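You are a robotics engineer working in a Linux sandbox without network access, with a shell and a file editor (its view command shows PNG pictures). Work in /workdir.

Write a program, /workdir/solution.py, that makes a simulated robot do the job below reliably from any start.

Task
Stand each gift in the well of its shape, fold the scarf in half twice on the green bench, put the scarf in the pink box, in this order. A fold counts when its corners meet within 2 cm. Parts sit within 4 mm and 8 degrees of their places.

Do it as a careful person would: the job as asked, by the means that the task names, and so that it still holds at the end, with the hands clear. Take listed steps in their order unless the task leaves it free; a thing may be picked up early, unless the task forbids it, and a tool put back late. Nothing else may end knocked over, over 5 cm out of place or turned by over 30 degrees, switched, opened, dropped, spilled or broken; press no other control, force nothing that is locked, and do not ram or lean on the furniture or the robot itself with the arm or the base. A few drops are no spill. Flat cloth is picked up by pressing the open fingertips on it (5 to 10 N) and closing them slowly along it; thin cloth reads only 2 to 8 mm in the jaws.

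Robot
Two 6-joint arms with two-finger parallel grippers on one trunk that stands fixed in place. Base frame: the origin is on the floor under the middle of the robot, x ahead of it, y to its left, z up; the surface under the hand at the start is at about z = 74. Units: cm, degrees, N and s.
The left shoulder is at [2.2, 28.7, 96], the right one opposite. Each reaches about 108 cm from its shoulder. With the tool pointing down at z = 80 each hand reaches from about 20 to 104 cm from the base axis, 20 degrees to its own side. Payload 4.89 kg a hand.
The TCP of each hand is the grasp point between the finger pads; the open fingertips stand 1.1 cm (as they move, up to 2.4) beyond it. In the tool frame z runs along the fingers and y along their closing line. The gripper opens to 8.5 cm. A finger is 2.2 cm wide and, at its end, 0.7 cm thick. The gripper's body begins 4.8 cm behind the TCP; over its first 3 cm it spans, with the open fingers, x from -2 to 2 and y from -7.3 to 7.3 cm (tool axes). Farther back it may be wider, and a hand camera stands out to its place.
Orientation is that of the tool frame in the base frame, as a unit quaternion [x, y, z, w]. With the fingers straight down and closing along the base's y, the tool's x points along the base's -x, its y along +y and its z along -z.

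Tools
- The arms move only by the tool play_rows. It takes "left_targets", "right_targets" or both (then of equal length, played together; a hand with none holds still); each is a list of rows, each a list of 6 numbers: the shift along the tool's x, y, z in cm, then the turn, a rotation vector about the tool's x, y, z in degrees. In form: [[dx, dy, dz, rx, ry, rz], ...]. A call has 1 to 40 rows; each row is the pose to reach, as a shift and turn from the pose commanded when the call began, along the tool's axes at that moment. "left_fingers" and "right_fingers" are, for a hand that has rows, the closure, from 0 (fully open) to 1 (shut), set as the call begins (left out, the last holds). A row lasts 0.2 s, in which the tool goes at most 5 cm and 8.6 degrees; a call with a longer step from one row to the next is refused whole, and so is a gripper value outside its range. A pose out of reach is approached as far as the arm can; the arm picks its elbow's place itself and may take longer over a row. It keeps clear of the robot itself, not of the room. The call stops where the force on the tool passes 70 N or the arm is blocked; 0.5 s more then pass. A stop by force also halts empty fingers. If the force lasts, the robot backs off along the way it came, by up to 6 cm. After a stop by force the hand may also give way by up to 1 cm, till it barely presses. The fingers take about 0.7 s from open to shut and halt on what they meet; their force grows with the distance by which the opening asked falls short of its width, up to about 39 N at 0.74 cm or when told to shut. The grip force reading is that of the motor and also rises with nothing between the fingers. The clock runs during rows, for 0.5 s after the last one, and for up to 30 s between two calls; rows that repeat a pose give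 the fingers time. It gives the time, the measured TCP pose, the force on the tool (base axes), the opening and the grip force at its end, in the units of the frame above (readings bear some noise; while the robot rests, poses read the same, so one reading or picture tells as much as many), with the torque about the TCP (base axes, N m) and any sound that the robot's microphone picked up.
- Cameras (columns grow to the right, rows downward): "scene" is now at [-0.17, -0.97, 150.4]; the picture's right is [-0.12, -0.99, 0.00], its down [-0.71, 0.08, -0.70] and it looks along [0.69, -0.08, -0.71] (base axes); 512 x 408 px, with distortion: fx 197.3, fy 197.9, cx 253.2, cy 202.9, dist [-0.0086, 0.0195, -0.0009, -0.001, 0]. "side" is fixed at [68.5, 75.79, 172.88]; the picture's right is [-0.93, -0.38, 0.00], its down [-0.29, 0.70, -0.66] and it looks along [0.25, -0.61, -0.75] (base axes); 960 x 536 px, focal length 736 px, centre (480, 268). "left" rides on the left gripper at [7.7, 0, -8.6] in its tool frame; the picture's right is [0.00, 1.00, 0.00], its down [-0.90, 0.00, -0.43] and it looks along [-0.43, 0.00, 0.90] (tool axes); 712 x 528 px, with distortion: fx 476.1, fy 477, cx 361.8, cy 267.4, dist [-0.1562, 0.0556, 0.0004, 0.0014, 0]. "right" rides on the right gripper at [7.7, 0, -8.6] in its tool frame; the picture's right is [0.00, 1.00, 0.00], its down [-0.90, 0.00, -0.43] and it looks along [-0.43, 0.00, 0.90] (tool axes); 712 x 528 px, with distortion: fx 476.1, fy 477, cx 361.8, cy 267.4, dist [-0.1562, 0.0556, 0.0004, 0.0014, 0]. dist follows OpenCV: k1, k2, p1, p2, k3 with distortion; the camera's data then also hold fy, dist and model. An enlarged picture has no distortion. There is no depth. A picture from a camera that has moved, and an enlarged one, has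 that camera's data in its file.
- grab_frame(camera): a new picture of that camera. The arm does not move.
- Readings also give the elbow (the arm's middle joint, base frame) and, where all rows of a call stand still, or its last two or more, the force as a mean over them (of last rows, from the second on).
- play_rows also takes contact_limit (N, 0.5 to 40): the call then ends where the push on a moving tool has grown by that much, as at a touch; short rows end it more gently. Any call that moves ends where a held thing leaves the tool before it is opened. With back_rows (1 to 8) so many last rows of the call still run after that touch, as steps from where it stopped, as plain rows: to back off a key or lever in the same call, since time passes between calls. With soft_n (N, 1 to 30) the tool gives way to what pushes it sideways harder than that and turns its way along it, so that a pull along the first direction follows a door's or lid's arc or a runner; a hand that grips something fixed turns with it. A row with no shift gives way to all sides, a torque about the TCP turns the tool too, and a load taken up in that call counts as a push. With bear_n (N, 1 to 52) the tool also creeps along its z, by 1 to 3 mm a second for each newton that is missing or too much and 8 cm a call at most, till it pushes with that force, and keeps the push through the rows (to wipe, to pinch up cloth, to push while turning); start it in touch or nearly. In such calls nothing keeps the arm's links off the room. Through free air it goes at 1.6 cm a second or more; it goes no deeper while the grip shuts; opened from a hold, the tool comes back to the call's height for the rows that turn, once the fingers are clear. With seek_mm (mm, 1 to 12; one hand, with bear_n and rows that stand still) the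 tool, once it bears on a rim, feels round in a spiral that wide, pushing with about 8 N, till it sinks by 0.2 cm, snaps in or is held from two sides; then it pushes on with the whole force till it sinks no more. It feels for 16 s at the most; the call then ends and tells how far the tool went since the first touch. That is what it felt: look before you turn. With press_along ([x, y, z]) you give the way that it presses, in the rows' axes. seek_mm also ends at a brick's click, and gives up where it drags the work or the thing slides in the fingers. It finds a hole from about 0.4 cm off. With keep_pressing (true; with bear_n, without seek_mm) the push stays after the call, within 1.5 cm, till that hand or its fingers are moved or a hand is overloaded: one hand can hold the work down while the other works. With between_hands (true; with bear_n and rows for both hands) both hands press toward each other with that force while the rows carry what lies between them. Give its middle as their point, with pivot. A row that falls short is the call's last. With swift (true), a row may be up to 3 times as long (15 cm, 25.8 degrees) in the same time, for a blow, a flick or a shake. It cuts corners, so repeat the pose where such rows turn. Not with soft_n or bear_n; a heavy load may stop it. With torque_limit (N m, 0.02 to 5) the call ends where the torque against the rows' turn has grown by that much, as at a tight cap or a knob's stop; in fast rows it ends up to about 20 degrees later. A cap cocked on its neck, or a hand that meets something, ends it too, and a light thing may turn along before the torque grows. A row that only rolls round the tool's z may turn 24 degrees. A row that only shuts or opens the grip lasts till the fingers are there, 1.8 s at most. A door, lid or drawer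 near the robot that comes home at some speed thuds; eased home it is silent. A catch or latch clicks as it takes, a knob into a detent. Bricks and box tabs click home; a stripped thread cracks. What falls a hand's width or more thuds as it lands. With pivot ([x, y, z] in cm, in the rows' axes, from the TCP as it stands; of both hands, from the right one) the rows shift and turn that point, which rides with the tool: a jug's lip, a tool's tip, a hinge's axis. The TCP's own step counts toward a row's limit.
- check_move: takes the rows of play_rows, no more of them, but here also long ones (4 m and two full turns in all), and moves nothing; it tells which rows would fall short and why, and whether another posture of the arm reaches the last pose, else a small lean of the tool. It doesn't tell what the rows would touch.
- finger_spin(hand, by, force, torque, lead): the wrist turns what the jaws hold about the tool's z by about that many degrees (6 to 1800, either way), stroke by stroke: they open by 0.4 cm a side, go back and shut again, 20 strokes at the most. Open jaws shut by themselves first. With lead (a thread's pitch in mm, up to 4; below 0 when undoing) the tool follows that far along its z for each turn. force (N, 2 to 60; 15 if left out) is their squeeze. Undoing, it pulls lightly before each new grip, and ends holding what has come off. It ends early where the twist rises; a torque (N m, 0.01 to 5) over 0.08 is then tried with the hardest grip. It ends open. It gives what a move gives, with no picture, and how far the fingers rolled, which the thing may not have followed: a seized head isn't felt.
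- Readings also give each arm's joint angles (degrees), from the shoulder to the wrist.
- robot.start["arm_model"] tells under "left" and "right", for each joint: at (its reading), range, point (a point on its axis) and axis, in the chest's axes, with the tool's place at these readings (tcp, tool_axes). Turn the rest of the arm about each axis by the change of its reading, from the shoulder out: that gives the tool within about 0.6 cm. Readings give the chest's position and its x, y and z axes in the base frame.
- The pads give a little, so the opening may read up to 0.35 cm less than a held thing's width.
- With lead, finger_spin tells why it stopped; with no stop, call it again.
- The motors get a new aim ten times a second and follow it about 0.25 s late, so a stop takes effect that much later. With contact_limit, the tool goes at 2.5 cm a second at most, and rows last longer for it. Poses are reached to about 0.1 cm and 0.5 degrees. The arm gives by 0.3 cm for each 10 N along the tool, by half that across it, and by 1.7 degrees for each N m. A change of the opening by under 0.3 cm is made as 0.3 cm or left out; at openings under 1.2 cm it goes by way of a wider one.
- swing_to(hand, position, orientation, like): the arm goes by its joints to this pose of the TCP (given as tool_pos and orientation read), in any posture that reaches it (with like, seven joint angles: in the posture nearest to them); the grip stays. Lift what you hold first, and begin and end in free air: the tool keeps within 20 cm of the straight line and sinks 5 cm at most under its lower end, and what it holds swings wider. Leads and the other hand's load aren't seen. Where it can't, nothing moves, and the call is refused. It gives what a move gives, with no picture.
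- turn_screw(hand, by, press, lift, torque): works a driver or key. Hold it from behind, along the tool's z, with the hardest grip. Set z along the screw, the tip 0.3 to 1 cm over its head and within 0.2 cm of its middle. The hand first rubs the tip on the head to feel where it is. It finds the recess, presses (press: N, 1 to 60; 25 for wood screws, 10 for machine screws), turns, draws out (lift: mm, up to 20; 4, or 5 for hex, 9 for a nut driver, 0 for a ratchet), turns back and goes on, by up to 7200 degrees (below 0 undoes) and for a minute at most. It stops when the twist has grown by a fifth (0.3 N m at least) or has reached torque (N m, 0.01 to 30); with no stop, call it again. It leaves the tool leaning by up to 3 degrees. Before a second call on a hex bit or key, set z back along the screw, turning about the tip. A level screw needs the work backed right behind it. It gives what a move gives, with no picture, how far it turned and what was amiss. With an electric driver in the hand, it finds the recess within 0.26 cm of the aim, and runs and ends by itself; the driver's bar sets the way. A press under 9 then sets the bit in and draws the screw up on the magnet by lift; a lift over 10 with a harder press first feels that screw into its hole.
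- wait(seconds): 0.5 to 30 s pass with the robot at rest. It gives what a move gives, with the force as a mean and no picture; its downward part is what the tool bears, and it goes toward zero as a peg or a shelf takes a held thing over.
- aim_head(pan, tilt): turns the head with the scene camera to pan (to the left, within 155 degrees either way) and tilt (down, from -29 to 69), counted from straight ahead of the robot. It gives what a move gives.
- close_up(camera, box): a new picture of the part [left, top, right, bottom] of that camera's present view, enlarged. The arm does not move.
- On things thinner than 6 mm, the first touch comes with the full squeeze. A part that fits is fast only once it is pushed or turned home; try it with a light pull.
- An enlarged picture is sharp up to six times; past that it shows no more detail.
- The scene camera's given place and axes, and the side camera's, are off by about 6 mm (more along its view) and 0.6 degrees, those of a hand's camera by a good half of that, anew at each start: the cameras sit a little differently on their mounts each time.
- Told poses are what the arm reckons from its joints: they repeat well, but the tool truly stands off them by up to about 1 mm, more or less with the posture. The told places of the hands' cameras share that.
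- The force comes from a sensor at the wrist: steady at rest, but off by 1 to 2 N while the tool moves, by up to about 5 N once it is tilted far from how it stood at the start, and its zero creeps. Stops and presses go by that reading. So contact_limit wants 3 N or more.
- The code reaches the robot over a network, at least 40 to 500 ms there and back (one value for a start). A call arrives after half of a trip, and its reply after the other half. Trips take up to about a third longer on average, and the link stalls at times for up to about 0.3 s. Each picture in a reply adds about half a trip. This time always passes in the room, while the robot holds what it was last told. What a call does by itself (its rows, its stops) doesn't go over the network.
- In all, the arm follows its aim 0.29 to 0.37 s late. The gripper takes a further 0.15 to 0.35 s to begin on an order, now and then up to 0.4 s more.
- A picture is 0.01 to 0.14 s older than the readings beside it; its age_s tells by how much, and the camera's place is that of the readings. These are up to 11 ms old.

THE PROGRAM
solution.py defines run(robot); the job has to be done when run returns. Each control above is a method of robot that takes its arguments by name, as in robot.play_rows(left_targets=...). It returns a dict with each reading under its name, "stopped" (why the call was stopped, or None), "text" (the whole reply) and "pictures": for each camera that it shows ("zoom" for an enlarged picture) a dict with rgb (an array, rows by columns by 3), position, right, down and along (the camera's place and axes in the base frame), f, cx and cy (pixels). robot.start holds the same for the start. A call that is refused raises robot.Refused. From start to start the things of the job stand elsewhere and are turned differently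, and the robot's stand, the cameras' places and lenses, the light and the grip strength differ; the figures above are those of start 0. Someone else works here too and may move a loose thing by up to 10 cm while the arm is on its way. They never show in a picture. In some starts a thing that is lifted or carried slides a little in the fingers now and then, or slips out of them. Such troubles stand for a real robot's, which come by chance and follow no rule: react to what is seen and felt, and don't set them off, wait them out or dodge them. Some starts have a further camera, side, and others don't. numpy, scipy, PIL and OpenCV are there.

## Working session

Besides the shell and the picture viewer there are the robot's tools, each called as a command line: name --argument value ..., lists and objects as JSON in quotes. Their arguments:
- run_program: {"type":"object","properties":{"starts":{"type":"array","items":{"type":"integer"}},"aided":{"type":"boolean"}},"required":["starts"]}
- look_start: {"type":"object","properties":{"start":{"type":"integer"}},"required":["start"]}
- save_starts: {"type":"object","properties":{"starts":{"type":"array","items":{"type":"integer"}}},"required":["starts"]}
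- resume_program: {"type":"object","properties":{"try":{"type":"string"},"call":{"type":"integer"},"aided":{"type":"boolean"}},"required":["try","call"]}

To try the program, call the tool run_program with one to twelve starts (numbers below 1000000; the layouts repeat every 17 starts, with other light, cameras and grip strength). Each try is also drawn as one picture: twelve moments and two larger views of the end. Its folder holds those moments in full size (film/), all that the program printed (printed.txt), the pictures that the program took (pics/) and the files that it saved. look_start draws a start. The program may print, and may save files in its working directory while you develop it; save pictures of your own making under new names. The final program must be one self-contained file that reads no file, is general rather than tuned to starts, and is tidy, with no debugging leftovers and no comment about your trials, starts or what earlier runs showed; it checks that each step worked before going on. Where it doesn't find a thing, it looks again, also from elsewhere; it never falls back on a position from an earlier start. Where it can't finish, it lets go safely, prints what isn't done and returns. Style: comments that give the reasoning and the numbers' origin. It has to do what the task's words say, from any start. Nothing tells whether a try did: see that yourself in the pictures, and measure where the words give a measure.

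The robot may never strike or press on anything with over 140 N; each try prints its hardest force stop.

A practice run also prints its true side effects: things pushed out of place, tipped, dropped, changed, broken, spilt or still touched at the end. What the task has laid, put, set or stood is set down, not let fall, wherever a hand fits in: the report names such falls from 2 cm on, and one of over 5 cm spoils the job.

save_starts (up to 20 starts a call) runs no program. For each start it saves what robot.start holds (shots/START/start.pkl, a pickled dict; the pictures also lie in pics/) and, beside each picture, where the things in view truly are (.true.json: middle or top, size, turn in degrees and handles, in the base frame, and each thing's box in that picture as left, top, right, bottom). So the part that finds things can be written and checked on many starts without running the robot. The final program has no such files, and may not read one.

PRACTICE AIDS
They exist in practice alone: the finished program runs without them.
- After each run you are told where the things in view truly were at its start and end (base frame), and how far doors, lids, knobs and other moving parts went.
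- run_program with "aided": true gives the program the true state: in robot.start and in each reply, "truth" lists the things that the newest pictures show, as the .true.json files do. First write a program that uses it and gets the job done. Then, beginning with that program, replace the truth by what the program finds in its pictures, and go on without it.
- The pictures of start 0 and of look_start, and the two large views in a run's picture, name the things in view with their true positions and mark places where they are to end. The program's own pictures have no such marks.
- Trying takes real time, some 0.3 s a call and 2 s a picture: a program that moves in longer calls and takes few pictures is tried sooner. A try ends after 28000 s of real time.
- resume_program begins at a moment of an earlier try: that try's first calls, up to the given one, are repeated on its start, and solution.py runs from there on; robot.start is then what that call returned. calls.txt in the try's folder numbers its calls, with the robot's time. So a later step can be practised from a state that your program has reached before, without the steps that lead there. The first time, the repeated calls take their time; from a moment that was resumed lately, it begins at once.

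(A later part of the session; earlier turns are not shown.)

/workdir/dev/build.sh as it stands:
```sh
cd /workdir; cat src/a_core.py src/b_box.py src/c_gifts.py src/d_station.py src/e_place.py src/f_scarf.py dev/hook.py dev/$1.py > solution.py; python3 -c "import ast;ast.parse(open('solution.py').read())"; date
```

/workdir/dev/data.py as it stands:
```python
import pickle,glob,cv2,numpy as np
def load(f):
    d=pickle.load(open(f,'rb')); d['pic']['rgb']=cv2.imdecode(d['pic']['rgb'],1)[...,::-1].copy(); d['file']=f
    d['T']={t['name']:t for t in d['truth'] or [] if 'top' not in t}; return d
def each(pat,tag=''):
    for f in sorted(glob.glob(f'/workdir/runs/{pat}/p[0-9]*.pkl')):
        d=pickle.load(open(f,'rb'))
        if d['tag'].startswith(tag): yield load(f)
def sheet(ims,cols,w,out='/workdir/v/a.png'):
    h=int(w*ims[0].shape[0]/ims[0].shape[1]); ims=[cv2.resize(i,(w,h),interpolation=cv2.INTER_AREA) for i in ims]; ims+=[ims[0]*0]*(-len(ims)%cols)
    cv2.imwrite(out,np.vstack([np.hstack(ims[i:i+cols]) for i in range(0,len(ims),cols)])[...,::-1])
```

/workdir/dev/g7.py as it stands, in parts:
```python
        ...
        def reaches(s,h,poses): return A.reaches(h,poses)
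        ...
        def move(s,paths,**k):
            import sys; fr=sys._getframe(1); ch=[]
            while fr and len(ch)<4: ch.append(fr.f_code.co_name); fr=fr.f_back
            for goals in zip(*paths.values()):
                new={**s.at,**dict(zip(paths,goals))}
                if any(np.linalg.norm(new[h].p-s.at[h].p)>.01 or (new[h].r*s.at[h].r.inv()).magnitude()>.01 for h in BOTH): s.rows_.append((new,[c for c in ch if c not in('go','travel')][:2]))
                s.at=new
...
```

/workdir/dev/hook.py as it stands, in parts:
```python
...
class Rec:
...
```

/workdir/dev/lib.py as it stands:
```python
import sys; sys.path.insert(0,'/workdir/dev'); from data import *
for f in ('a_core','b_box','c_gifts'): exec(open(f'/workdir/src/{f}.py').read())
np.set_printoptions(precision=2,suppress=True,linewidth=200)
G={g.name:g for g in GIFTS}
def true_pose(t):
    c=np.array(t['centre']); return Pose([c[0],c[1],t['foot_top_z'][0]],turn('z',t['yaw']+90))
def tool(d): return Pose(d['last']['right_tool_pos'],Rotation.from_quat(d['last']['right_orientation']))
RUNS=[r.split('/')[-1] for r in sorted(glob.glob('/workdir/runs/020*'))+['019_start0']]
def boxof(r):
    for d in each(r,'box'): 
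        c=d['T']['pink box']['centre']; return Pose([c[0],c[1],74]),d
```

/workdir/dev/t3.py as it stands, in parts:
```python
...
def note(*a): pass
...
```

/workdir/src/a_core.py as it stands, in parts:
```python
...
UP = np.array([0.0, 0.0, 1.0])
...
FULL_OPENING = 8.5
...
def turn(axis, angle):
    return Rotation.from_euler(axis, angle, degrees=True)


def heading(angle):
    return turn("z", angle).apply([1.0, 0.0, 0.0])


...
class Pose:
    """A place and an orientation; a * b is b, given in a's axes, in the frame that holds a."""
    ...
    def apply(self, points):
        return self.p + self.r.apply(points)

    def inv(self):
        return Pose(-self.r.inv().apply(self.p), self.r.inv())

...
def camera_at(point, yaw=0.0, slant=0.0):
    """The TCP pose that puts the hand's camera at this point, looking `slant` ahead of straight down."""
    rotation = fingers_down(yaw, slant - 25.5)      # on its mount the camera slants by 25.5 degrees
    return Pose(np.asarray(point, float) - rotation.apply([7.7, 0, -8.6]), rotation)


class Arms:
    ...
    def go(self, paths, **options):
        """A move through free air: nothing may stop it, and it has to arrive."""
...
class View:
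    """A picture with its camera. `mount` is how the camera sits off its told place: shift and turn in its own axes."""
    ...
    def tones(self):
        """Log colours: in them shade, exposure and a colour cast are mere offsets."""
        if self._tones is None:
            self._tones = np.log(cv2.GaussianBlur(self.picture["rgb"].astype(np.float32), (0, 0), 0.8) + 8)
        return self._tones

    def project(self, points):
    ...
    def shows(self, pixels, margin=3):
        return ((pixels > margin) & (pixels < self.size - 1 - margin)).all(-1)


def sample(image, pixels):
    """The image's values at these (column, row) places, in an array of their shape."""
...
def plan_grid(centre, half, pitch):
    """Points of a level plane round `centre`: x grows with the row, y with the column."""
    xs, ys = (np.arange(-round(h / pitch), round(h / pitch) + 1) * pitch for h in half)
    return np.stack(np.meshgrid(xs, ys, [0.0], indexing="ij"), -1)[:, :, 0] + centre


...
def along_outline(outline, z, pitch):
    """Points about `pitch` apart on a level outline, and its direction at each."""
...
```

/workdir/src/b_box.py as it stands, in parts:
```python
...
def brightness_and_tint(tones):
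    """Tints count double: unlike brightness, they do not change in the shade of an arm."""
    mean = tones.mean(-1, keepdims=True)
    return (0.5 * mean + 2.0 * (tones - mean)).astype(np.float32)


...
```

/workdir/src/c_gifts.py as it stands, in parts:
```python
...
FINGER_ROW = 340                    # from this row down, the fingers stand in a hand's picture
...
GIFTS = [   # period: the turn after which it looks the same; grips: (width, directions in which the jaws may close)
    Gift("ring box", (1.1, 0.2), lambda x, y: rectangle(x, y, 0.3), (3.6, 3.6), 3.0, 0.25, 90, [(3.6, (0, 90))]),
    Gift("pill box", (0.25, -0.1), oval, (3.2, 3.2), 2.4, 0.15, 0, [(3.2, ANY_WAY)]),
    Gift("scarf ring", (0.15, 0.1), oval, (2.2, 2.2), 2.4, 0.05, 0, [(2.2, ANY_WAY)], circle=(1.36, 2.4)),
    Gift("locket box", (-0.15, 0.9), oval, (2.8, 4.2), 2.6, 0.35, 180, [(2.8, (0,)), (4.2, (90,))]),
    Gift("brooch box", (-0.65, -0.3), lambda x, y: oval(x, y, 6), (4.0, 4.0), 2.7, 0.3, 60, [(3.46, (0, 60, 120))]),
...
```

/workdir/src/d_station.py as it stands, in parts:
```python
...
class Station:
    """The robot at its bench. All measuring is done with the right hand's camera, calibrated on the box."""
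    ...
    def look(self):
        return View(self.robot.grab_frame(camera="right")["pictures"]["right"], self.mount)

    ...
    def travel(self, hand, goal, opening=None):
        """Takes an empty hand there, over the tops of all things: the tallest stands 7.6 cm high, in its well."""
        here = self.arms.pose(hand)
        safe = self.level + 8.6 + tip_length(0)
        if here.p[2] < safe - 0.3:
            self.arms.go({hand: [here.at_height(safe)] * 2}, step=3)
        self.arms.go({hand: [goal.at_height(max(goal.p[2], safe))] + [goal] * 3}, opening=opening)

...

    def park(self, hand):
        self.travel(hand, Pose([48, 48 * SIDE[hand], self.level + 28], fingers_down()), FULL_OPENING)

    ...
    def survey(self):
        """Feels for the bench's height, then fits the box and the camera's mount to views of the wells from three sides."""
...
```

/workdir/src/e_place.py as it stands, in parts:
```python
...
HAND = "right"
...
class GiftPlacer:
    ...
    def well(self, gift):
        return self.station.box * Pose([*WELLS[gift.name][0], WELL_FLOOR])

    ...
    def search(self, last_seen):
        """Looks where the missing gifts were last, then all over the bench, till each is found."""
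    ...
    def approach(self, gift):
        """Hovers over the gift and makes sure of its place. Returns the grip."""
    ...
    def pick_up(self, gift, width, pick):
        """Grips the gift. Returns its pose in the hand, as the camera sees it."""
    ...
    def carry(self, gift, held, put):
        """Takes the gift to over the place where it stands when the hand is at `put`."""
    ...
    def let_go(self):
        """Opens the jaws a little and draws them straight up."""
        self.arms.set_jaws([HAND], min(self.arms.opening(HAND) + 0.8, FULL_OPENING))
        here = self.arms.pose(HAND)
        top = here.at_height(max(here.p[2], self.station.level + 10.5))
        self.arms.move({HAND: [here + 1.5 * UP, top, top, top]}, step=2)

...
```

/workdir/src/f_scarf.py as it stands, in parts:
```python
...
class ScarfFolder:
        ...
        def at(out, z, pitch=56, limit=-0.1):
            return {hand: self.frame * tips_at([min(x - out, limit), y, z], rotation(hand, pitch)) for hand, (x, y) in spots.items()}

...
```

View /workdir/v/a.png

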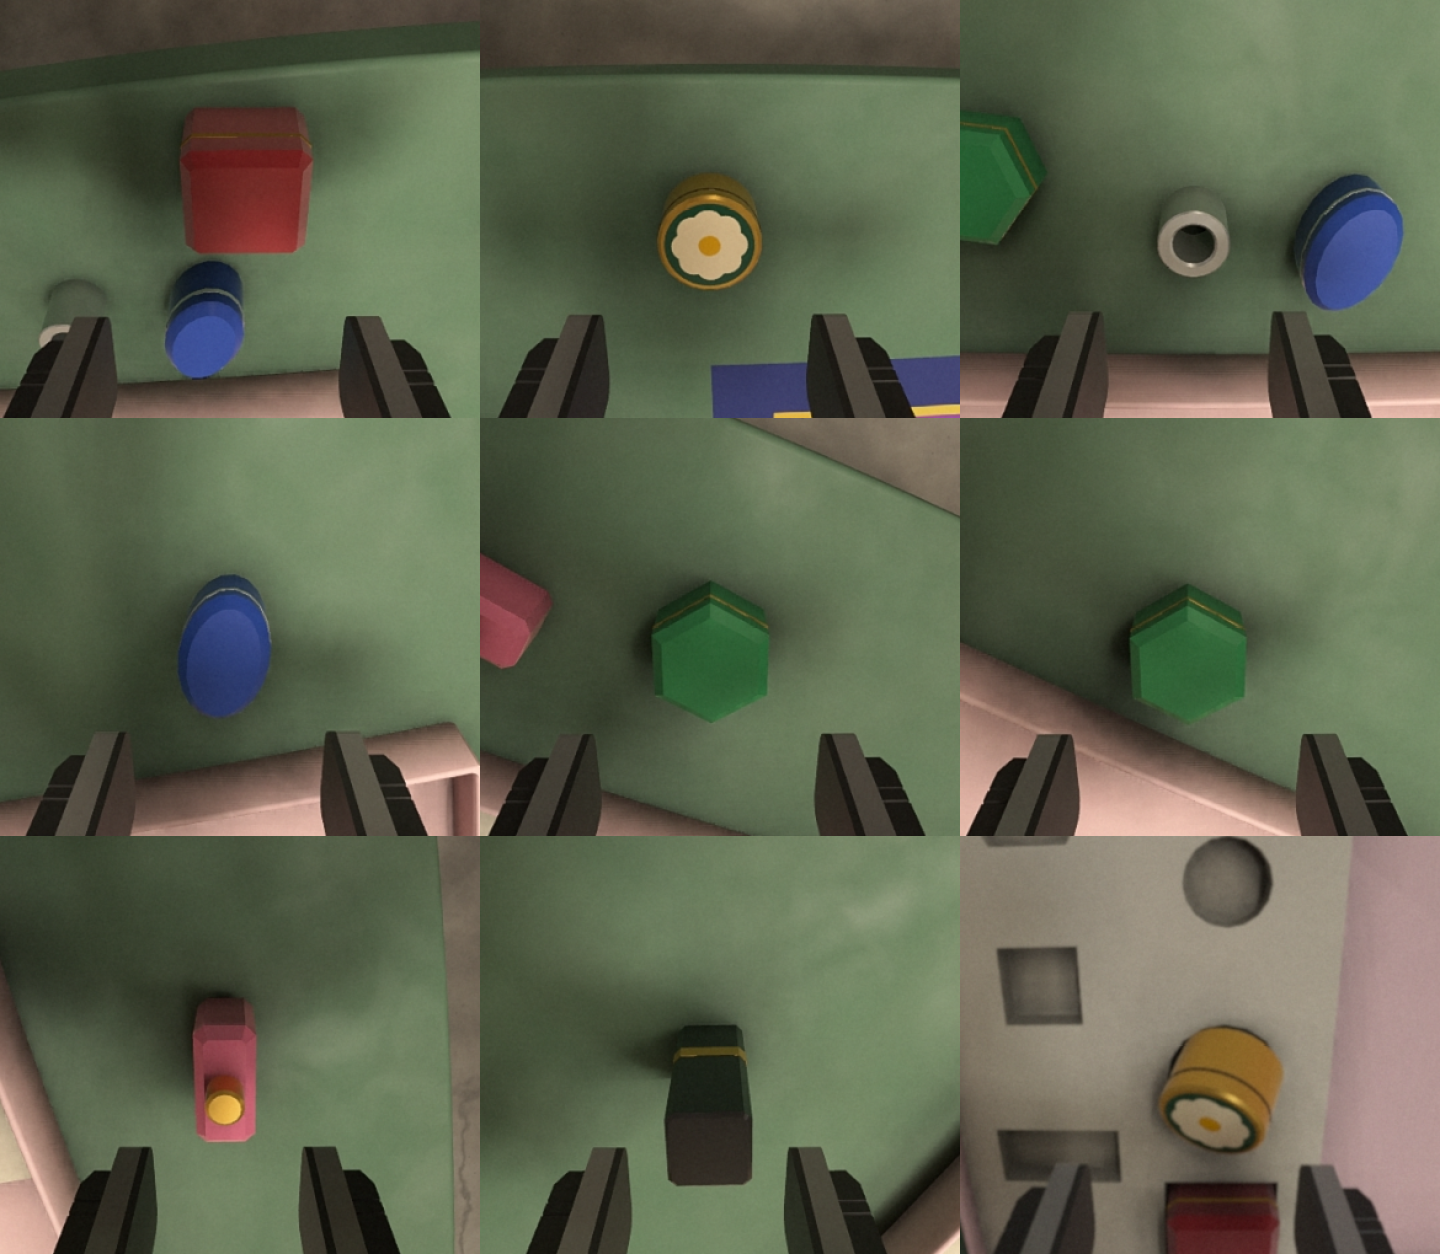

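```bash
cd /workdir; python3 - <<'E'
s=open('src/d_station.py').read()
s=s.replace('''    def park(self, hand):''','''    def look_round(self, point):
        """Pictures of this point from near, from the left, the front and the right."""
        views = []
        for yaw in (-65, 0, 65):
            for less in (0, 15, 30):        # the nearer to the front, the less the arm has to stretch
                way = yaw - np.sign(yaw) * less
                pose = camera_at(point + 24 * UP - (11 + less / 5) * heading(way), way, 32 + less / 3)
                if self.arms.reaches("right", [pose]):
                    self.travel("right", pose, FULL_OPENING)
                    views.append(self.look())
                    break
        return views

    def park(self, hand):''')
open('src/d_station.py','w').write(s)
E
cat > dev/g9.py <<'E'
def run(robot):
    R=Rec(robot); S=Station(R); R.job=S; S.survey(); P=GiftPlacer(S); A=S.arms; P.search([])
    rng=np.random.default_rng(int(abs(robot.start['right_tool_pos'][0]*1000)))
    for gift in GIFTS:
        try:
            width,pick,put=P.approach(gift); held=P.pick_up(gift,width,pick)
            goal=P.well(gift).p+[*rng.uniform(-1,1,2)*[2.5,2.0],0]
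            if rng.random()<.35: goal=S.box.apply([-12+rng.uniform(-1,1),rng.uniform(-16,0),0])
            here=A.pose(HAND); P.carry(gift,held,here+(goal-(here*held).p))
            if gift.name in('lipstick case','scent bottle','scarf ring') and rng.random()<.8:
                here=A.pose(HAND); tip=Pose([0,0,2.4]); A.go({HAND:[here*tip*Pose(r=turn('y',-30))*tip.inv()+.6*UP]*2})
            A.move({HAND:[A.pose(HAND)]*3},opening=width+1.5); at=(A.pose(HAND)*held).p; P.let_go()
            S.look_round(np.array([at[0],at[1],S.level+3])); t=R.truth[gift.name]; note('DROP',gift.name,at,t)
            P.loose[gift]=Pose(np.array(t['centre'])-gift.middle)
        except Trouble as e: note('TROUBLE',gift.name,e); P.let_go()
E
sh dev/build.sh g9
```

```text
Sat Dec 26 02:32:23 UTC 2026
```

run_program --starts '[1752,1755,1758]' --aided true

```text
start 1752: the program ran to its end; ended at 269 s after 186 calls; force stops 0; side effects: none; picture: runs/043_start1752/film.png
truly, at the start (base frame, cm): ring box middle [62.0, -3.7, 75.5], turned 144.0 degrees; scent bottle middle [60.1, -14.9, 76.2], turned -123.0 degrees; pill box middle [65.7, -15.7, 75.2], turned 114.0 degrees; lipstick case middle [64.2, -24.0, 77.2], turned 21.0 degrees; scarf ring middle [66.7, -38.5, 75.2], turned -24.0 degrees; brooch box middle [78.7, -48.3, 75.4], turned -71.0 degrees; locket box middle [63.7, -32.2, 75.3], turned -20.0 degrees; scarf middle [78.0, 26.6, 74.1], its own corners [[57.7, 41.4, 74.0], [62.6, 6.6, 74.0], [98.3, 11.5, 74.0], [93.3, 46.7, 74.0]], 100% lying open; green bench top [92.7, -12.5, 74.0], turned -90.0 degrees; pink box top [84.0, -12.5, 74.4], turned -90.0 degrees; pink box middle [84.0, -18.5, 75.5], turned -90.0 degrees; ink pad lid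 middle [35.0, -66.3, 79.4], turned to -0.0 degrees (shut 0.0, open 175.0); ink pad middle [35.0, -66.4, 78.6], turned -180.0 degrees
truly, at the end (base frame, cm): ring box middle [64.6, 1.6, 75.5], turned 145.0 degrees; scent bottle middle [88.4, -30.6, 78.3], turned -124.0 degrees; pill box middle [89.2, -26.2, 77.4], turned 112.0 degrees; lipstick case middle [80.0, -32.5, 77.2], turned 99.0 degrees; scarf ring middle [81.2, -28.5, 77.4], turned -28.0 degrees; brooch box middle [75.3, -19.0, 76.1], turned -89.0 degrees; locket box middle [77.7, -28.8, 77.5], turned -25.0 degrees; scarf middle [78.0, 26.6, 74.1], its own corners [[57.7, 41.4, 74.0], [62.6, 6.6, 74.0], [98.3, 11.5, 74.0], [93.3, 46.7, 74.0]], 100% lying open; green bench top [92.7, -12.5, 74.0], turned -90.0 degrees; pink box top [84.0, -12.5, 74.4], turned -90.0 degrees; pink box middle [84.0, -18.5, 75.5], turned -90.0 degrees; sealed novelty carton middle [118.0, -47.0, 81.0], turned -85.0 degrees; sealed silk carton middle [117.5, -21.0, 79.5], turned -92.0 degrees; folded teal t-shirt middle [78.6, 68.0, 79.2], turned -91.0 degrees; folded teal t-shirt middle [79.3, 67.4, 77.1], turned -89.0 degrees
truly, parts that move: ink pad lid turns from 0 (shut) to 175 (open) degrees: -0 at the start, -0 to -0 on the way, -0 at the end

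start 1755: the program ran to its end; ended at 339 s after 210 calls; force stops 0; side effects: none; picture: runs/043_start1755/film.png
truly, at the start (base frame, cm): ring box middle [65.6, -23.2, 75.5], turned 67.0 degrees; scent bottle middle [67.1, -36.7, 76.2], turned 130.0 degrees; pill box middle [64.3, -13.8, 75.2], turned -26.0 degrees; lipstick case middle [60.9, -54.1, 77.2], turned 68.0 degrees; scarf ring middle [67.7, -56.6, 75.2], turned -68.0 degrees; brooch box middle [62.6, -47.5, 75.4], turned 69.0 degrees; locket box middle [66.1, -30.1, 75.3], turned -21.0 degrees; scarf middle [84.4, 13.3, 74.1], its own corners [[65.1, 29.3, 74.0], [67.8, -5.7, 74.0], [103.7, -3.0, 74.0], [101.0, 32.3, 74.0]], 100% lying open; green bench top [92.7, -22.5, 74.0], turned -90.0 degrees; pink box top [84.0, -22.5, 74.4], turned -90.0 degrees
truly, at the end (base frame, cm): ring box middle [93.1, -36.2, 77.7], turned 67.0 degrees; scent bottle middle [90.7, -43.2, 77.1], turned 134.0 degrees; pill box middle [88.5, -36.2, 77.4], turned -19.0 degrees; lipstick case middle [80.0, -28.2, 75.4], turned -82.0 degrees; scarf ring middle [81.2, -38.1, 77.0], turned -73.0 degrees; brooch box middle [78.1, -43.3, 77.5], turned 71.0 degrees; locket box middle [75.1, -37.4, 77.2], turned -27.0 degrees; scarf middle [84.4, 13.3, 74.1], its own corners [[65.1, 29.3, 74.0], [67.8, -5.7, 74.0], [103.7, -3.0, 74.0], [101.0, 32.3, 74.0]], 100% lying open; green bench top [92.7, -22.5, 74.0], turned -90.0 degrees; pink box top [84.0, -22.5, 74.4], turned -90.0 degrees; pink box middle [84.0, -28.5, 75.5], turned -90.0 degrees; sealed novelty carton middle [118.0, -57.0, 81.0], turned -85.0 degrees; sealed silk carton middle [117.5, -31.0, 79.5], turned -92.0 degrees; folded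 teal t-shirt middle [78.6, 57.9, 79.2], turned -91.0 degrees; folded teal t-shirt middle [79.4, 57.3, 77.1], turned -89.0 degrees; folded teal t-shirt middle [79.2, 57.7, 75.0], turned -89.0 degrees
truly, parts that move: ink pad lid turns from 0 (shut) to 175 (open) degrees: -0 at the start, -0 to -0 on the way, -0 at the end

start 1758: the program ran to its end; ended at 319 s after 202 calls; force stops 0; side effects: none; picture: runs/043_start1758/film.png
truly, at the start (base frame, cm): ring box middle [60.8, -14.6, 75.5], turned -74.0 degrees; scent bottle middle [64.6, -46.4, 76.2], turned 46.0 degrees; pill box middle [64.0, -3.5, 75.2], turned 1.0 degrees; lipstick case middle [75.6, -52.6, 77.2], turned -64.0 degrees; scarf ring middle [66.5, -15.7, 75.2], turned 20.0 degrees; brooch box middle [81.5, -49.6, 75.4], turned -109.0 degrees; locket box middle [59.4, -30.5, 75.3], turned 130.0 degrees; scarf middle [85.1, 19.9, 74.1], its own corners [[66.5, 36.7, 74.0], [67.7, 1.6, 74.0], [103.7, 2.8, 74.0], [102.5, 38.2, 74.0]], 100% lying open; green bench top [92.7, -17.5, 74.0], turned -90.0 degrees; pink box top [84.0, -17.5, 74.4], turned -90.0 degrees; pink box middle [84.0, -23.5, 75.5], turned -90.0 degrees
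truly, at the end (base frame, cm): ring box middle [74.6, -23.7, 76.2], turned -88.0 degrees; scent bottle middle [92.2, -38.3, 78.3], turned 45.0 degrees; pill box middle [64.2, -26.7, 75.2], turned 178.0 degrees; lipstick case middle [81.9, -39.9, 77.8], turned -22.0 degrees; scarf ring middle [75.2, -33.4, 76.7], turned 138.0 degrees; brooch box middle [80.0, -36.9, 77.5], turned -108.0 degrees; locket box middle [81.8, -26.6, 75.7], turned 150.0 degrees; scarf middle [85.1, 19.9, 74.1], its own corners [[66.5, 36.7, 74.0], [67.7, 1.6, 74.0], [103.7, 2.8, 74.0], [102.5, 38.2, 74.0]], 100% lying open; green bench top [92.7, -17.5, 74.0], turned -90.0 degrees; pink box top [84.0, -17.5, 74.4], turned -90.0 degrees; pink box middle [84.0, -23.5, 75.5], turned -90.0 degrees; sealed novelty carton middle [118.0, -52.0, 81.0], turned -85.0 degrees; sealed silk carton middle [117.5, -26.0, 79.5], turned -92.0 degrees; folded teal t-shirt middle [78.6, 62.9, 79.2], turned -91.0 degrees; folded teal t-shirt middle [79.4, 62.3, 77.1], turned -89.0 degrees; folded teal t-shirt middle [79.2, 62.7, 75.0], turned -89.0 degrees
truly, parts that move: ink pad lid turns from 0 (shut) to 175 (open) degrees: -0 at the start, -0 to -0 on the way, -0 at the end
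```

```bash
cd /workdir; grep -hE "DROP|TROUBLE|STOP" runs/043_*/log.txt | cut -c1-220; python3 - <<'E'
exec(open('dev/data.py').read())
L=[d['pic']['rgb'][20:380,130:590] for d in each('043*','look_round')]; print(len(L))
sheet(L[1::3],6,300)
E
```

```text
TROUBLE ring box the ring box is not where it was seen
DROP pill box [ 89.35 -26.2   78.28] {'name': 'pill box', 'centre': [89.2, -26.2, 77.4], 'size': [3.2, 3.2, 2.4], 'yaw': 112.0, 'tilt': 0, 'foot_top_z': [76.2, 78.6]}
DROP scarf ring [ 81.35 -28.43  78.35] {'name': 'scarf ring', 'centre': [81.2, -28.5, 77.4], 'size': [2.2, 2.2, 2.4], 'yaw': -28.0, 'tilt': 0, 'foot_top_z': [76.2, 78.6]}
DROP locket box [ 77.72 -28.84  79.87] {'name': 'locket box', 'centre': [77.7, -28.8, 77.5], 'size': [4.2, 2.8, 2.6], 'yaw': -25.0, 'tilt': 0, 'foot_top_z': [76.2, 78.8]}
DROP brooch box [ 72.53 -20.03  78.31] {'name': 'brooch box', 'centre': [75.3, -19.0, 76.1], 'size': [4.0, 3.5, 2.7], 'yaw': -89.0, 'tilt': 90, 'foot_top_z': [74.4, 77.9]}
DROP scent bottle [ 87.84 -30.93  80.49] {'name': 'scent bottle', 'centre': [88.4, -30.6, 78.3], 'size': [3.8, 1.8, 4.3], 'yaw': -124.0, 'tilt': 0, 'foot_top_z': [76.2, 80.5]}
DROP lipstick case [ 84.91 -33.43  81.58] {'name': 'lipstick case', 'centre': [80.0, -32.5, 77.2], 'size': [2.1, 2.1, 6.4], 'yaw': 99.0, 'tilt': 90, 'foot_top_z': [76.2, 78.3]}
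DROP ring box [ 92.91 -36.15  78.15] {'name': 'ring box', 'centre': [93.1, -36.2, 77.7], 'size': [3.6, 3.6, 3.0], 'yaw': 67.0, 'tilt': 0, 'foot_top_z': [76.2, 79.2]}
DROP pill box [ 88.3  -36.18  80.45] {'name': 'pill box', 'centre': [88.5, -36.2, 77.4], 'size': [3.2, 3.2, 2.4], 'yaw': -19.0, 'tilt': 0, 'foot_top_z': [76.2, 78.6]}
DROP scarf ring [ 80.35 -37.04  78.91] {'name': 'scarf ring', 'centre': [81.2, -38.1, 77.0], 'size': [2.2, 2.2, 2.4], 'yaw': -73.0, 'tilt': 55, 'foot_top_z': [75.3, 78.6]}
DROP locket box [ 72.98 -36.27  78.09] {'name': 'locket box', 'centre': [75.1, -37.4, 77.2], 'size': [4.2, 2.8, 2.6], 'yaw': -27.0, 'tilt': 25, 'foot_top_z': [75.0, 79.3]}
DROP brooch box [ 78.01 -43.29  78.8 ] {'name': 'brooch box', 'centre': [78.1, -43.3, 77.5], 'size': [4.0, 3.5, 2.7], 'yaw': 71.0, 'tilt': 4, 'foot_top_z': [76.0, 79.0]}
DROP scent bottle [ 88.26 -45.05  78.79] {'name': 'scent bottle', 'centre': [88.6, -44.7, 78.7], 'size': [3.8, 1.8, 4.3], 'yaw': 131.0, 'tilt': 16, 'foot_top_z': [76.1, 81.3]}
DROP lipstick case [ 87.6  -42.85  83.79] {'name': 'lipstick case', 'centre': [80.0, -28.2, 75.4], 'size': [2.1, 2.1, 6.4], 'yaw': -82.0, 'tilt': 90, 'foot_top_z': [74.4, 76.5]}
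DROP ring box [ 72.37 -24.46  78.2 ] {'name': 'ring box', 'centre': [74.6, -23.7, 76.2], 'size': [3.6, 3.6, 3.0], 'yaw': -88.0, 'tilt': 90, 'foot_top_z': [74.4, 78.0]}
DROP pill box [ 71.28 -26.82  78.97] {'name': 'pill box', 'centre': [64.2, -26.7, 75.2], 'size': [3.2, 3.2, 2.4], 'yaw': 178.0, 'tilt': 180, 'foot_top_z': [74.0, 76.4]}
DROP scarf ring [ 72.59 -33.63  78.28] {'name': 'scarf ring', 'centre': [75.2, -33.4, 76.7], 'size': [2.2, 2.2, 2.4], 'yaw': 139.0, 'tilt': 120, 'foot_top_z': [74.8, 78.5]}
DROP locket box [ 75.87 -31.89  79.28] {'name': 'locket box', 'centre': [81.8, -26.6, 75.7], 'size': [4.2, 2.8, 2.6], 'yaw': 150.0, 'tilt': 180, 'foot_top_z': [74.4, 77.0]}
DROP brooch box [ 80.08 -36.95  78.24] {'name': 'brooch box', 'centre': [80.0, -36.9, 77.5], 'size': [4.0, 3.5, 2.7], 'yaw': -108.0, 'tilt': 0, 'foot_top_z': [76.2, 78.9]}
DROP scent bottle [ 92.09 -38.89  78.85] {'name': 'scent bottle', 'centre': [92.2, -38.3, 78.3], 'size': [3.8, 1.8, 4.3], 'yaw': 45.0, 'tilt': 0, 'foot_top_z': [76.2, 80.5]}
DROP lipstick case [ 84.23 -37.51  80.15] {'name': 'lipstick case', 'centre': [81.9, -39.9, 77.8], 'size': [2.1, 2.1, 6.4], 'yaw': -22.0, 'tilt': 81, 'foot_top_z': [76.2, 79.4]}
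60
```

View /workdir/v/a.png

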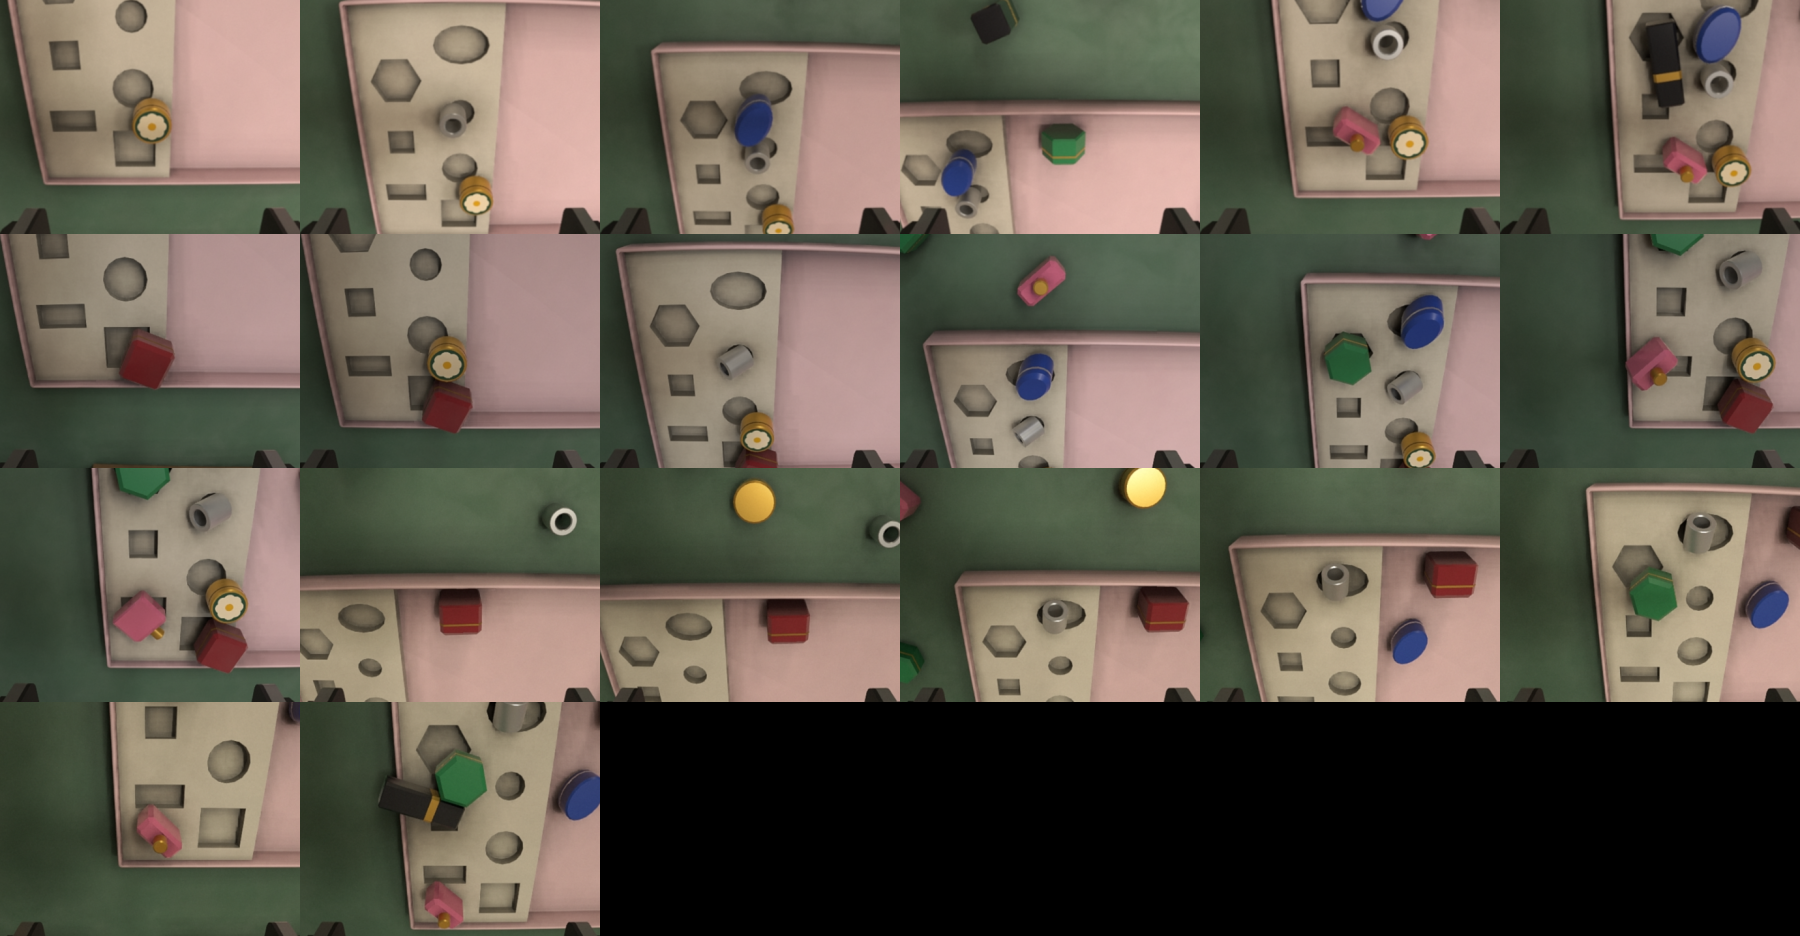

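```bash
cd /workdir; cat > dev/drops.py <<'E'
exec(open('/workdir/dev/lib.py').read())
for f in ('d_station',): exec(open(f'/workdir/src/{f}.py').read())
def note(*a): pass
def cases(pat='043*'):
    for run in sorted(glob.glob('/workdir/runs/'+pat)):
        run=run.split('/')[-1]; names=[l.split('[')[0][5:].strip() for l in open(f'/workdir/runs/{run}/log.txt') if l.startswith('DROP')]
        ats=[np.array(l.split('[')[1].split(']')[0].split(),float) for l in open(f'/workdir/runs/{run}/log.txt') if l.startswith('DROP')]
        k=0; views=[]; hover=None; T={}
        for d in each(run):
            T.update(d['T'])
            if d['tag'].startswith('approach'): hover=d
            if d['tag'].startswith('look_round'):
                views.append(d)
                if len(views)==3:
                    n=names[k]; yield dict(run=run,gift=G[n],views=[View(v['pic'],v['mount']) for v in views],hover=View(hover['pic'],hover['mount']),stand=true_pose(hover['T'][n]),truth=dict(T),t=T[n],at=ats[k],level=d['bench'],box=Pose(d['box'][0],turn('z',d['box'][1]))); k+=1; views=[]
E
cat > dev/t4.py <<'E'
exec(open('/workdir/dev/drops.py').read())
from scipy.spatial import cKDTree
from scipy.ndimage import maximum_filter
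import time
ims=[]
def colours_of(view,gift,pose):
    outline=view.project(pose.apply(gift.hull)); mask=np.zeros(view.tones.shape[:2],np.uint8)
    cv2.fillConvexPoly(mask,cv2.convexHull(np.int32(outline.mean(0)+0.85*(outline-outline.mean(0)))),1)
    c=brightness_and_tint(view.tones)[mask>0]; return c[::len(c)//300]
def likeness(view,colours):
    looks=brightness_and_tint(view.tones)[::3,::3]; flat=looks.reshape(-1,3)
    own=cKDTree(colours).query(flat,[15])[0]; common=cKDTree(flat[::17]).query(flat,[50])[0]
    return cv2.resize((common/(common+own)).reshape(looks.shape[:2]).astype(np.float32),tuple(view.size))
for c in cases():
    g=c['gift']; t0=time.time(); col=colours_of(c['hover'],g,c['stand'])
    grid=plan_grid(np.r_[c['at'][:2],c['level']],(14,16),0.4)[:,:,None]+np.arange(1,4.6,0.4)[:,None]*UP
    sc=[]; 
    for v in c['views']:
        L=likeness(v,col); px=v.project(grid); s=sample(cv2.GaussianBlur(L,(0,0),0.8*v.focal[0]/26),px); sc.append(np.where(v.shows(px)&(px[...,1]<FINGER_ROW+60),s,0.15))
        if v is c['views'][1]: ims.append(np.uint8(np.dstack([L]*3)*255)[:400])
    sc=np.mean(sc,0)
    for n,t in c['truth'].items():
        if n in G and n!=g.name: sc[np.linalg.norm((grid-t['centre'])[...,:2],axis=-1)<1.8]=0
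    pk=(sc==maximum_filter(sc,9))&(sc>0); o=np.argsort(-sc[pk])[:3]
    print(c['run'][-4:],g.name,c['t']['tilt'],[(round(float(s),2),np.round(p-c['t']['centre'],1).tolist()) for s,p in zip(sc[pk][o],grid[pk][o])],round(time.time()-t0,1))
sheet(ims,5,360)
E
python3 dev/t4.py
```

```text
1752 pill box 0 [(0.64, [0.1, 0.0, 0.8]), (0.28, [1.3, -11.6, -2.4]), (0.28, [0.9, -8.4, -1.2])] 1.0
1752 scarf ring 0 [(0.47, [0.1, 0.1, 0.0]), (0.38, [4.1, -9.1, -2.4]), (0.36, [-9.9, -3.9, -2.4])] 1.0
1752 locket box 0 [(0.76, [0.0, -0.0, 0.7]), (0.23, [0.0, -16.0, 0.3]), (0.18, [13.2, 3.2, -2.5])] 1.0
1752 brooch box 90 [(0.63, [0.4, -0.2, 0.1]), (0.38, [4.0, -10.6, -0.3]), (0.32, [0.8, -8.6, 2.1])] 1.0
1752 scent bottle 0 [(0.7, [-0.2, -0.3, -0.1]), (0.3, [-9.0, 1.3, -0.5]), (0.24, [-12.2, 2.9, -1.7])] 1.0
1752 lipstick case 90 [(0.45, [-0.7, -0.5, -1.0]), (0.3, [-4.7, 11.5, 0.2]), (0.28, [10.1, 1.1, -2.2])] 1.0
1755 ring box 0 [(0.92, [-0.2, 0.1, 0.4]), (0.21, [2.6, -10.3, -2.0]), (0.19, [13.8, -3.5, -0.4])] 0.9
1755 pill box 0 [(0.63, [-0.2, 0.0, 0.3]), (0.37, [6.6, -0.4, -2.5]), (0.28, [1.8, -12.4, -2.5])] 1.0
1755 scarf ring 55 [(0.53, [-0.1, -0.1, -0.5]), (0.43, [-10.9, 0.3, -2.1]), (0.38, [11.1, 0.3, 0.3])] 1.0
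1755 locket box 25 [(0.76, [-0.1, -0.1, 0.5]), (0.26, [-12.5, -8.1, 0.9]), (0.23, [-12.5, -12.1, -2.3])] 1.0
1755 brooch box 4 [(0.75, [-0.1, 0.0, 0.6]), (0.32, [-4.9, 6.0, 0.2]), (0.29, [-1.3, 5.2, -1.8])] 1.0
1755 scent bottle 16 [(0.78, [-0.3, 0.1, -0.6]), (0.53, [5.7, 10.1, -2.6]), (0.47, [2.9, 7.7, -0.6])] 1.0
1755 lipstick case 90 [(0.42, [1.2, 0.6, 0.3]), (0.37, [14.8, -8.7, -0.5]), (0.36, [11.6, -9.0, 2.3])] 1.0
1758 ring box 90 [(0.79, [-0.2, 0.0, 0.8]), (0.22, [-13.4, -7.2, 0.8]), (0.22, [-16.2, -5.2, -0.4])] 1.0
1758 pill box 180 [(0.7, [0.3, -0.1, -0.2]), (0.39, [12.3, 3.1, -0.2]), (0.37, [8.7, 2.3, 3.0])] 1.0
1758 scarf ring 120 [(0.52, [-0.2, 0.2, -0.1]), (0.41, [5.4, -14.6, -1.3]), (0.4, [-9.4, 5.8, -1.7])] 1.1
1758 locket box 180 [(0.75, [0.1, -0.1, 0.9]), (0.24, [-7.5, 1.1, 1.7]), (0.22, [-16.7, -17.7, 2.5])] 1.0
1758 brooch box 0 [(0.77, [0.1, -0.1, 0.7]), (0.32, [0.9, 8.7, 0.7]), (0.3, [3.7, 10.3, -2.5])] 1.1
1758 scent bottle 0 [(0.73, [-0.1, -0.2, -0.5]), (0.31, [-10.1, 9.8, -0.1]), (0.26, [-10.9, 13.8, -3.3])] 1.1
1758 lipstick case 81 [(0.56, [0.3, -0.4, -0.8]), (0.35, [-0.9, 11.6, 0.4]), (0.34, [-7.3, 14.0, -0.4])] 1.1
```

View /workdir/v/a.png

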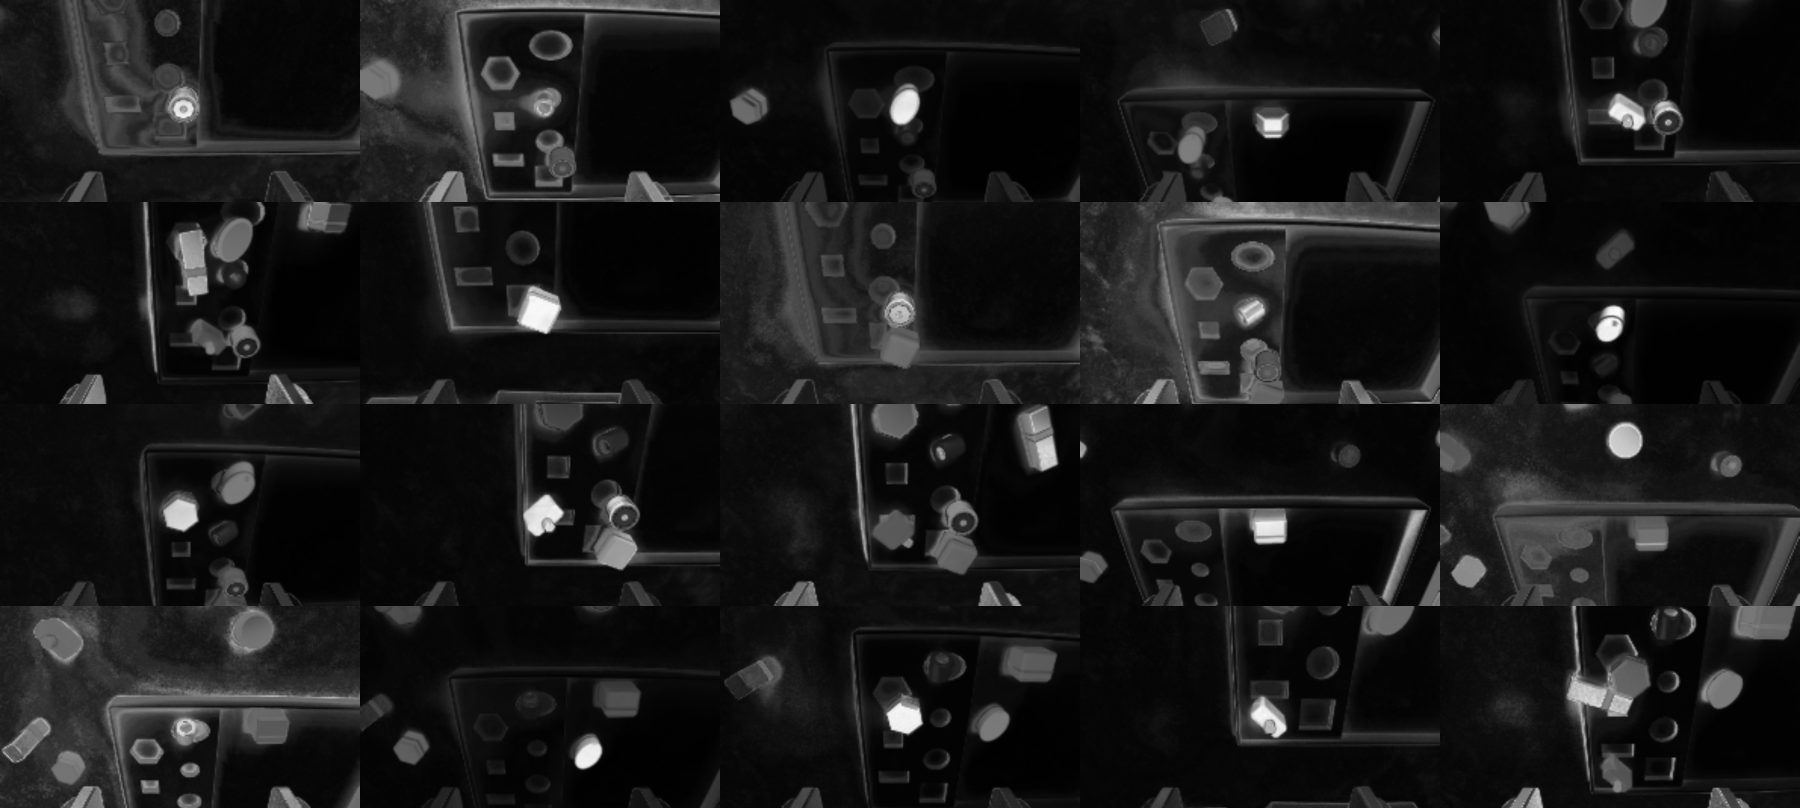

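```bash
cd /workdir; cat > dev/t5.py <<'E'
exec(open('/workdir/dev/drops.py').read())
prof={}
for c in cases():
    g=c['gift']; v=c['hover']; P=c['stand']
    ring=along_outline(g.rings[1][:,:2],0,0.2); n=np.cross(ring[1],UP); face=((v.origin-P.apply(ring[0]))*P.r.apply(n)).sum(1)>0.25*np.linalg.norm(v.origin-P.p)
    zs=np.arange(0,g.height,0.05); pts=ring[0][face][None]+zs[:,None,None]*UP
    t=sample(v.tones,v.project(P.apply(pts.reshape(-1,3)))).reshape(pts.shape).mean(1)
    d=np.linalg.norm(t-cv2.medianBlur(t[None].astype(np.float32),5)[0],axis=1)
    k=8 if 'lip' in g.name else 4
    r=np.minimum(np.linalg.norm(t[k:-k]-t[:-2*k],axis=1),np.linalg.norm(t[k:-k]-t[2*k:],axis=1))
    print(g.name,face.sum(),zs[k:-k][np.argsort(-r)[:5]],r.max().round(2))
E
python3 dev/t5.py 2>&1 | sort
```

```text
      ~~~~~~^^^^^^^^^^^^^^^^^^^^^^^^^^^^^^^^^^^^^^^^^^^^^^^
    t=sample(v.tones,v.project(P.apply(pts.reshape(-1,3)))).reshape(pts.shape).mean(1)
  File "/workdir/dev/t5.py", line 7, in <module>
  File "<string>", line 211, in sample
Traceback (most recent call last):
cv2.error: OpenCV(4.12.0) /io/opencv/modules/imgproc/src/imgwarp.cpp:1703: error: (-215:Assertion failed) !_map1.empty() in function 'remap'
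locket box 2 [1.75 0.55 2.2  0.5  1.7 ] 0.36
pill box 6 [0.45 0.5  0.4  0.55 0.35] 0.2
scarf ring 6 [0.75 0.8  0.7  0.85 0.65] 0.05
```

```bash
cd /workdir; cat > dev/t5.py <<'E'
exec(open('/workdir/dev/drops.py').read())
prof={}
for d in each('043*'):
  if not d['tag'].startswith('look_round'): continue
  v=View(d['pic'],d['mount'])
  for n,t in d['T'].items():
    if n not in G or t['tilt']>1: continue
    g=G[n]; P=true_pose(t)
    px=v.project(P.p)
    if not v.shows(px,40) or px[1]>320: continue
    ring=along_outline(g.rings[1][:,:2],0,0.2); nn=np.cross(ring[1],UP); face=((v.origin-P.apply(ring[0]))*P.r.apply(nn)).sum(1)>0.42*np.linalg.norm(v.origin-P.p)
    if face.sum()<3: continue
    zs=np.arange(0,g.height,0.05); pts=ring[0][face][None]+zs[:,None,None]*UP
    t=sample(v.tones,v.project(P.apply(pts.reshape(-1,3)))).reshape(pts.shape).mean(1)
    k=10 if 'lip' in g.name else 6
    r=np.minimum(np.linalg.norm(t[k:-k]-t[:-2*k],axis=1),np.linalg.norm(t[k:-k]-t[2*k:],axis=1))
    prof.setdefault(n,[zs[k:-k],[]])[1].append(r)
for n,(z,r) in prof.items():
    m=np.median(r,0); print(n,len(r),z[np.argsort(-m)[:8]],np.sort(-m)[:8])
E
python3 dev/t5.py 2>&1 | sort
```

```text
brooch box 7 [2.25 2.2  2.3  1.8  1.9  1.75 2.15 2.35] [-0.47 -0.46 -0.44 -0.44 -0.39 -0.38 -0.35 -0.31]
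lipstick case 7 [2.6  2.55 2.5  2.45 2.65 2.4  2.7  2.2 ] [-1.36 -1.31 -1.2  -1.09 -1.05 -0.83 -0.69 -0.48]
locket box 6 [1.95 1.85 1.9  2.2  1.8  1.55 1.7  2.15] [-0.48 -0.47 -0.46 -0.38 -0.38 -0.37 -0.35 -0.34]
pill box 19 [1.9  1.95 2.   1.85 2.05 1.8  1.75 1.45] [-0.23 -0.18 -0.17 -0.15 -0.13 -0.1  -0.1  -0.1 ]
ring box 7 [1.6  1.55 1.5  1.4  1.45 1.65 2.25 1.95] [-0.19 -0.18 -0.18 -0.16 -0.15 -0.15 -0.13 -0.13]
scarf ring 5 [0.4  0.3  0.45 0.35 0.55 0.5  0.6  0.65] [-0.18 -0.17 -0.17 -0.16 -0.16 -0.16 -0.14 -0.13]
scent bottle 8 [2.85 2.8  0.3  2.9  0.35 0.55 0.5  0.6 ] [-0.22 -0.21 -0.2  -0.17 -0.17 -0.16 -0.15 -0.15]
```

```bash
cd /workdir; cat > dev/t5.py <<'E'
exec(open('/workdir/dev/drops.py').read())
best={}
for d in each('043*'):
  if not d['tag'].startswith(('look_round','approach')): continue
  v=View(d['pic'],d['mount'])
  for n,t in d['T'].items():
    if n not in G or t['tilt']>1: continue
    g=G[n]; P=true_pose(t); px=v.project(P.p+2*UP)
    if not v.shows(px,50) or px[1]>300: continue
    ring=along_outline(g.rings[1][:,:2],0,0.02); nn=np.cross(ring[1],UP); f=((v.origin-P.apply(ring[0]))*P.r.apply(nn)).sum(1)/np.linalg.norm(v.origin-P.p)
    idx=np.roll(np.arange(len(f)),-int(np.mean(np.where(f>f.max()-.01)[0]))+40)[:80]
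    zs=np.arange(0,6.5,0.02); pts=ring[0][idx][None]+zs[:,None,None]*UP
    im=sample(d['pic']['rgb'],v.project(P.apply(pts.reshape(-1,3)))).reshape(pts.shape)[::-1].copy()
    best.setdefault(n,[]).append((f.max()/np.linalg.norm(v.origin-P.p),im))
ims=[]
for n,L in best.items():
    for s,im in sorted(L,key=lambda e:-e[0])[:3]:
        im=cv2.resize(np.uint8(255*(im/255.)**.6),None,fx=1,fy=2)
        for z in np.arange(0,6.5,.5): cv2.line(im,(0,649-int(z*100)),(12 if z%1==0 else 6,649-int(z*100)),(255,255,255))
        ims.append(im)
cv2.imwrite('v/a.png',np.hstack(ims)[...,::-1])
E
python3 dev/t5.py
```

```text
(no output)
```

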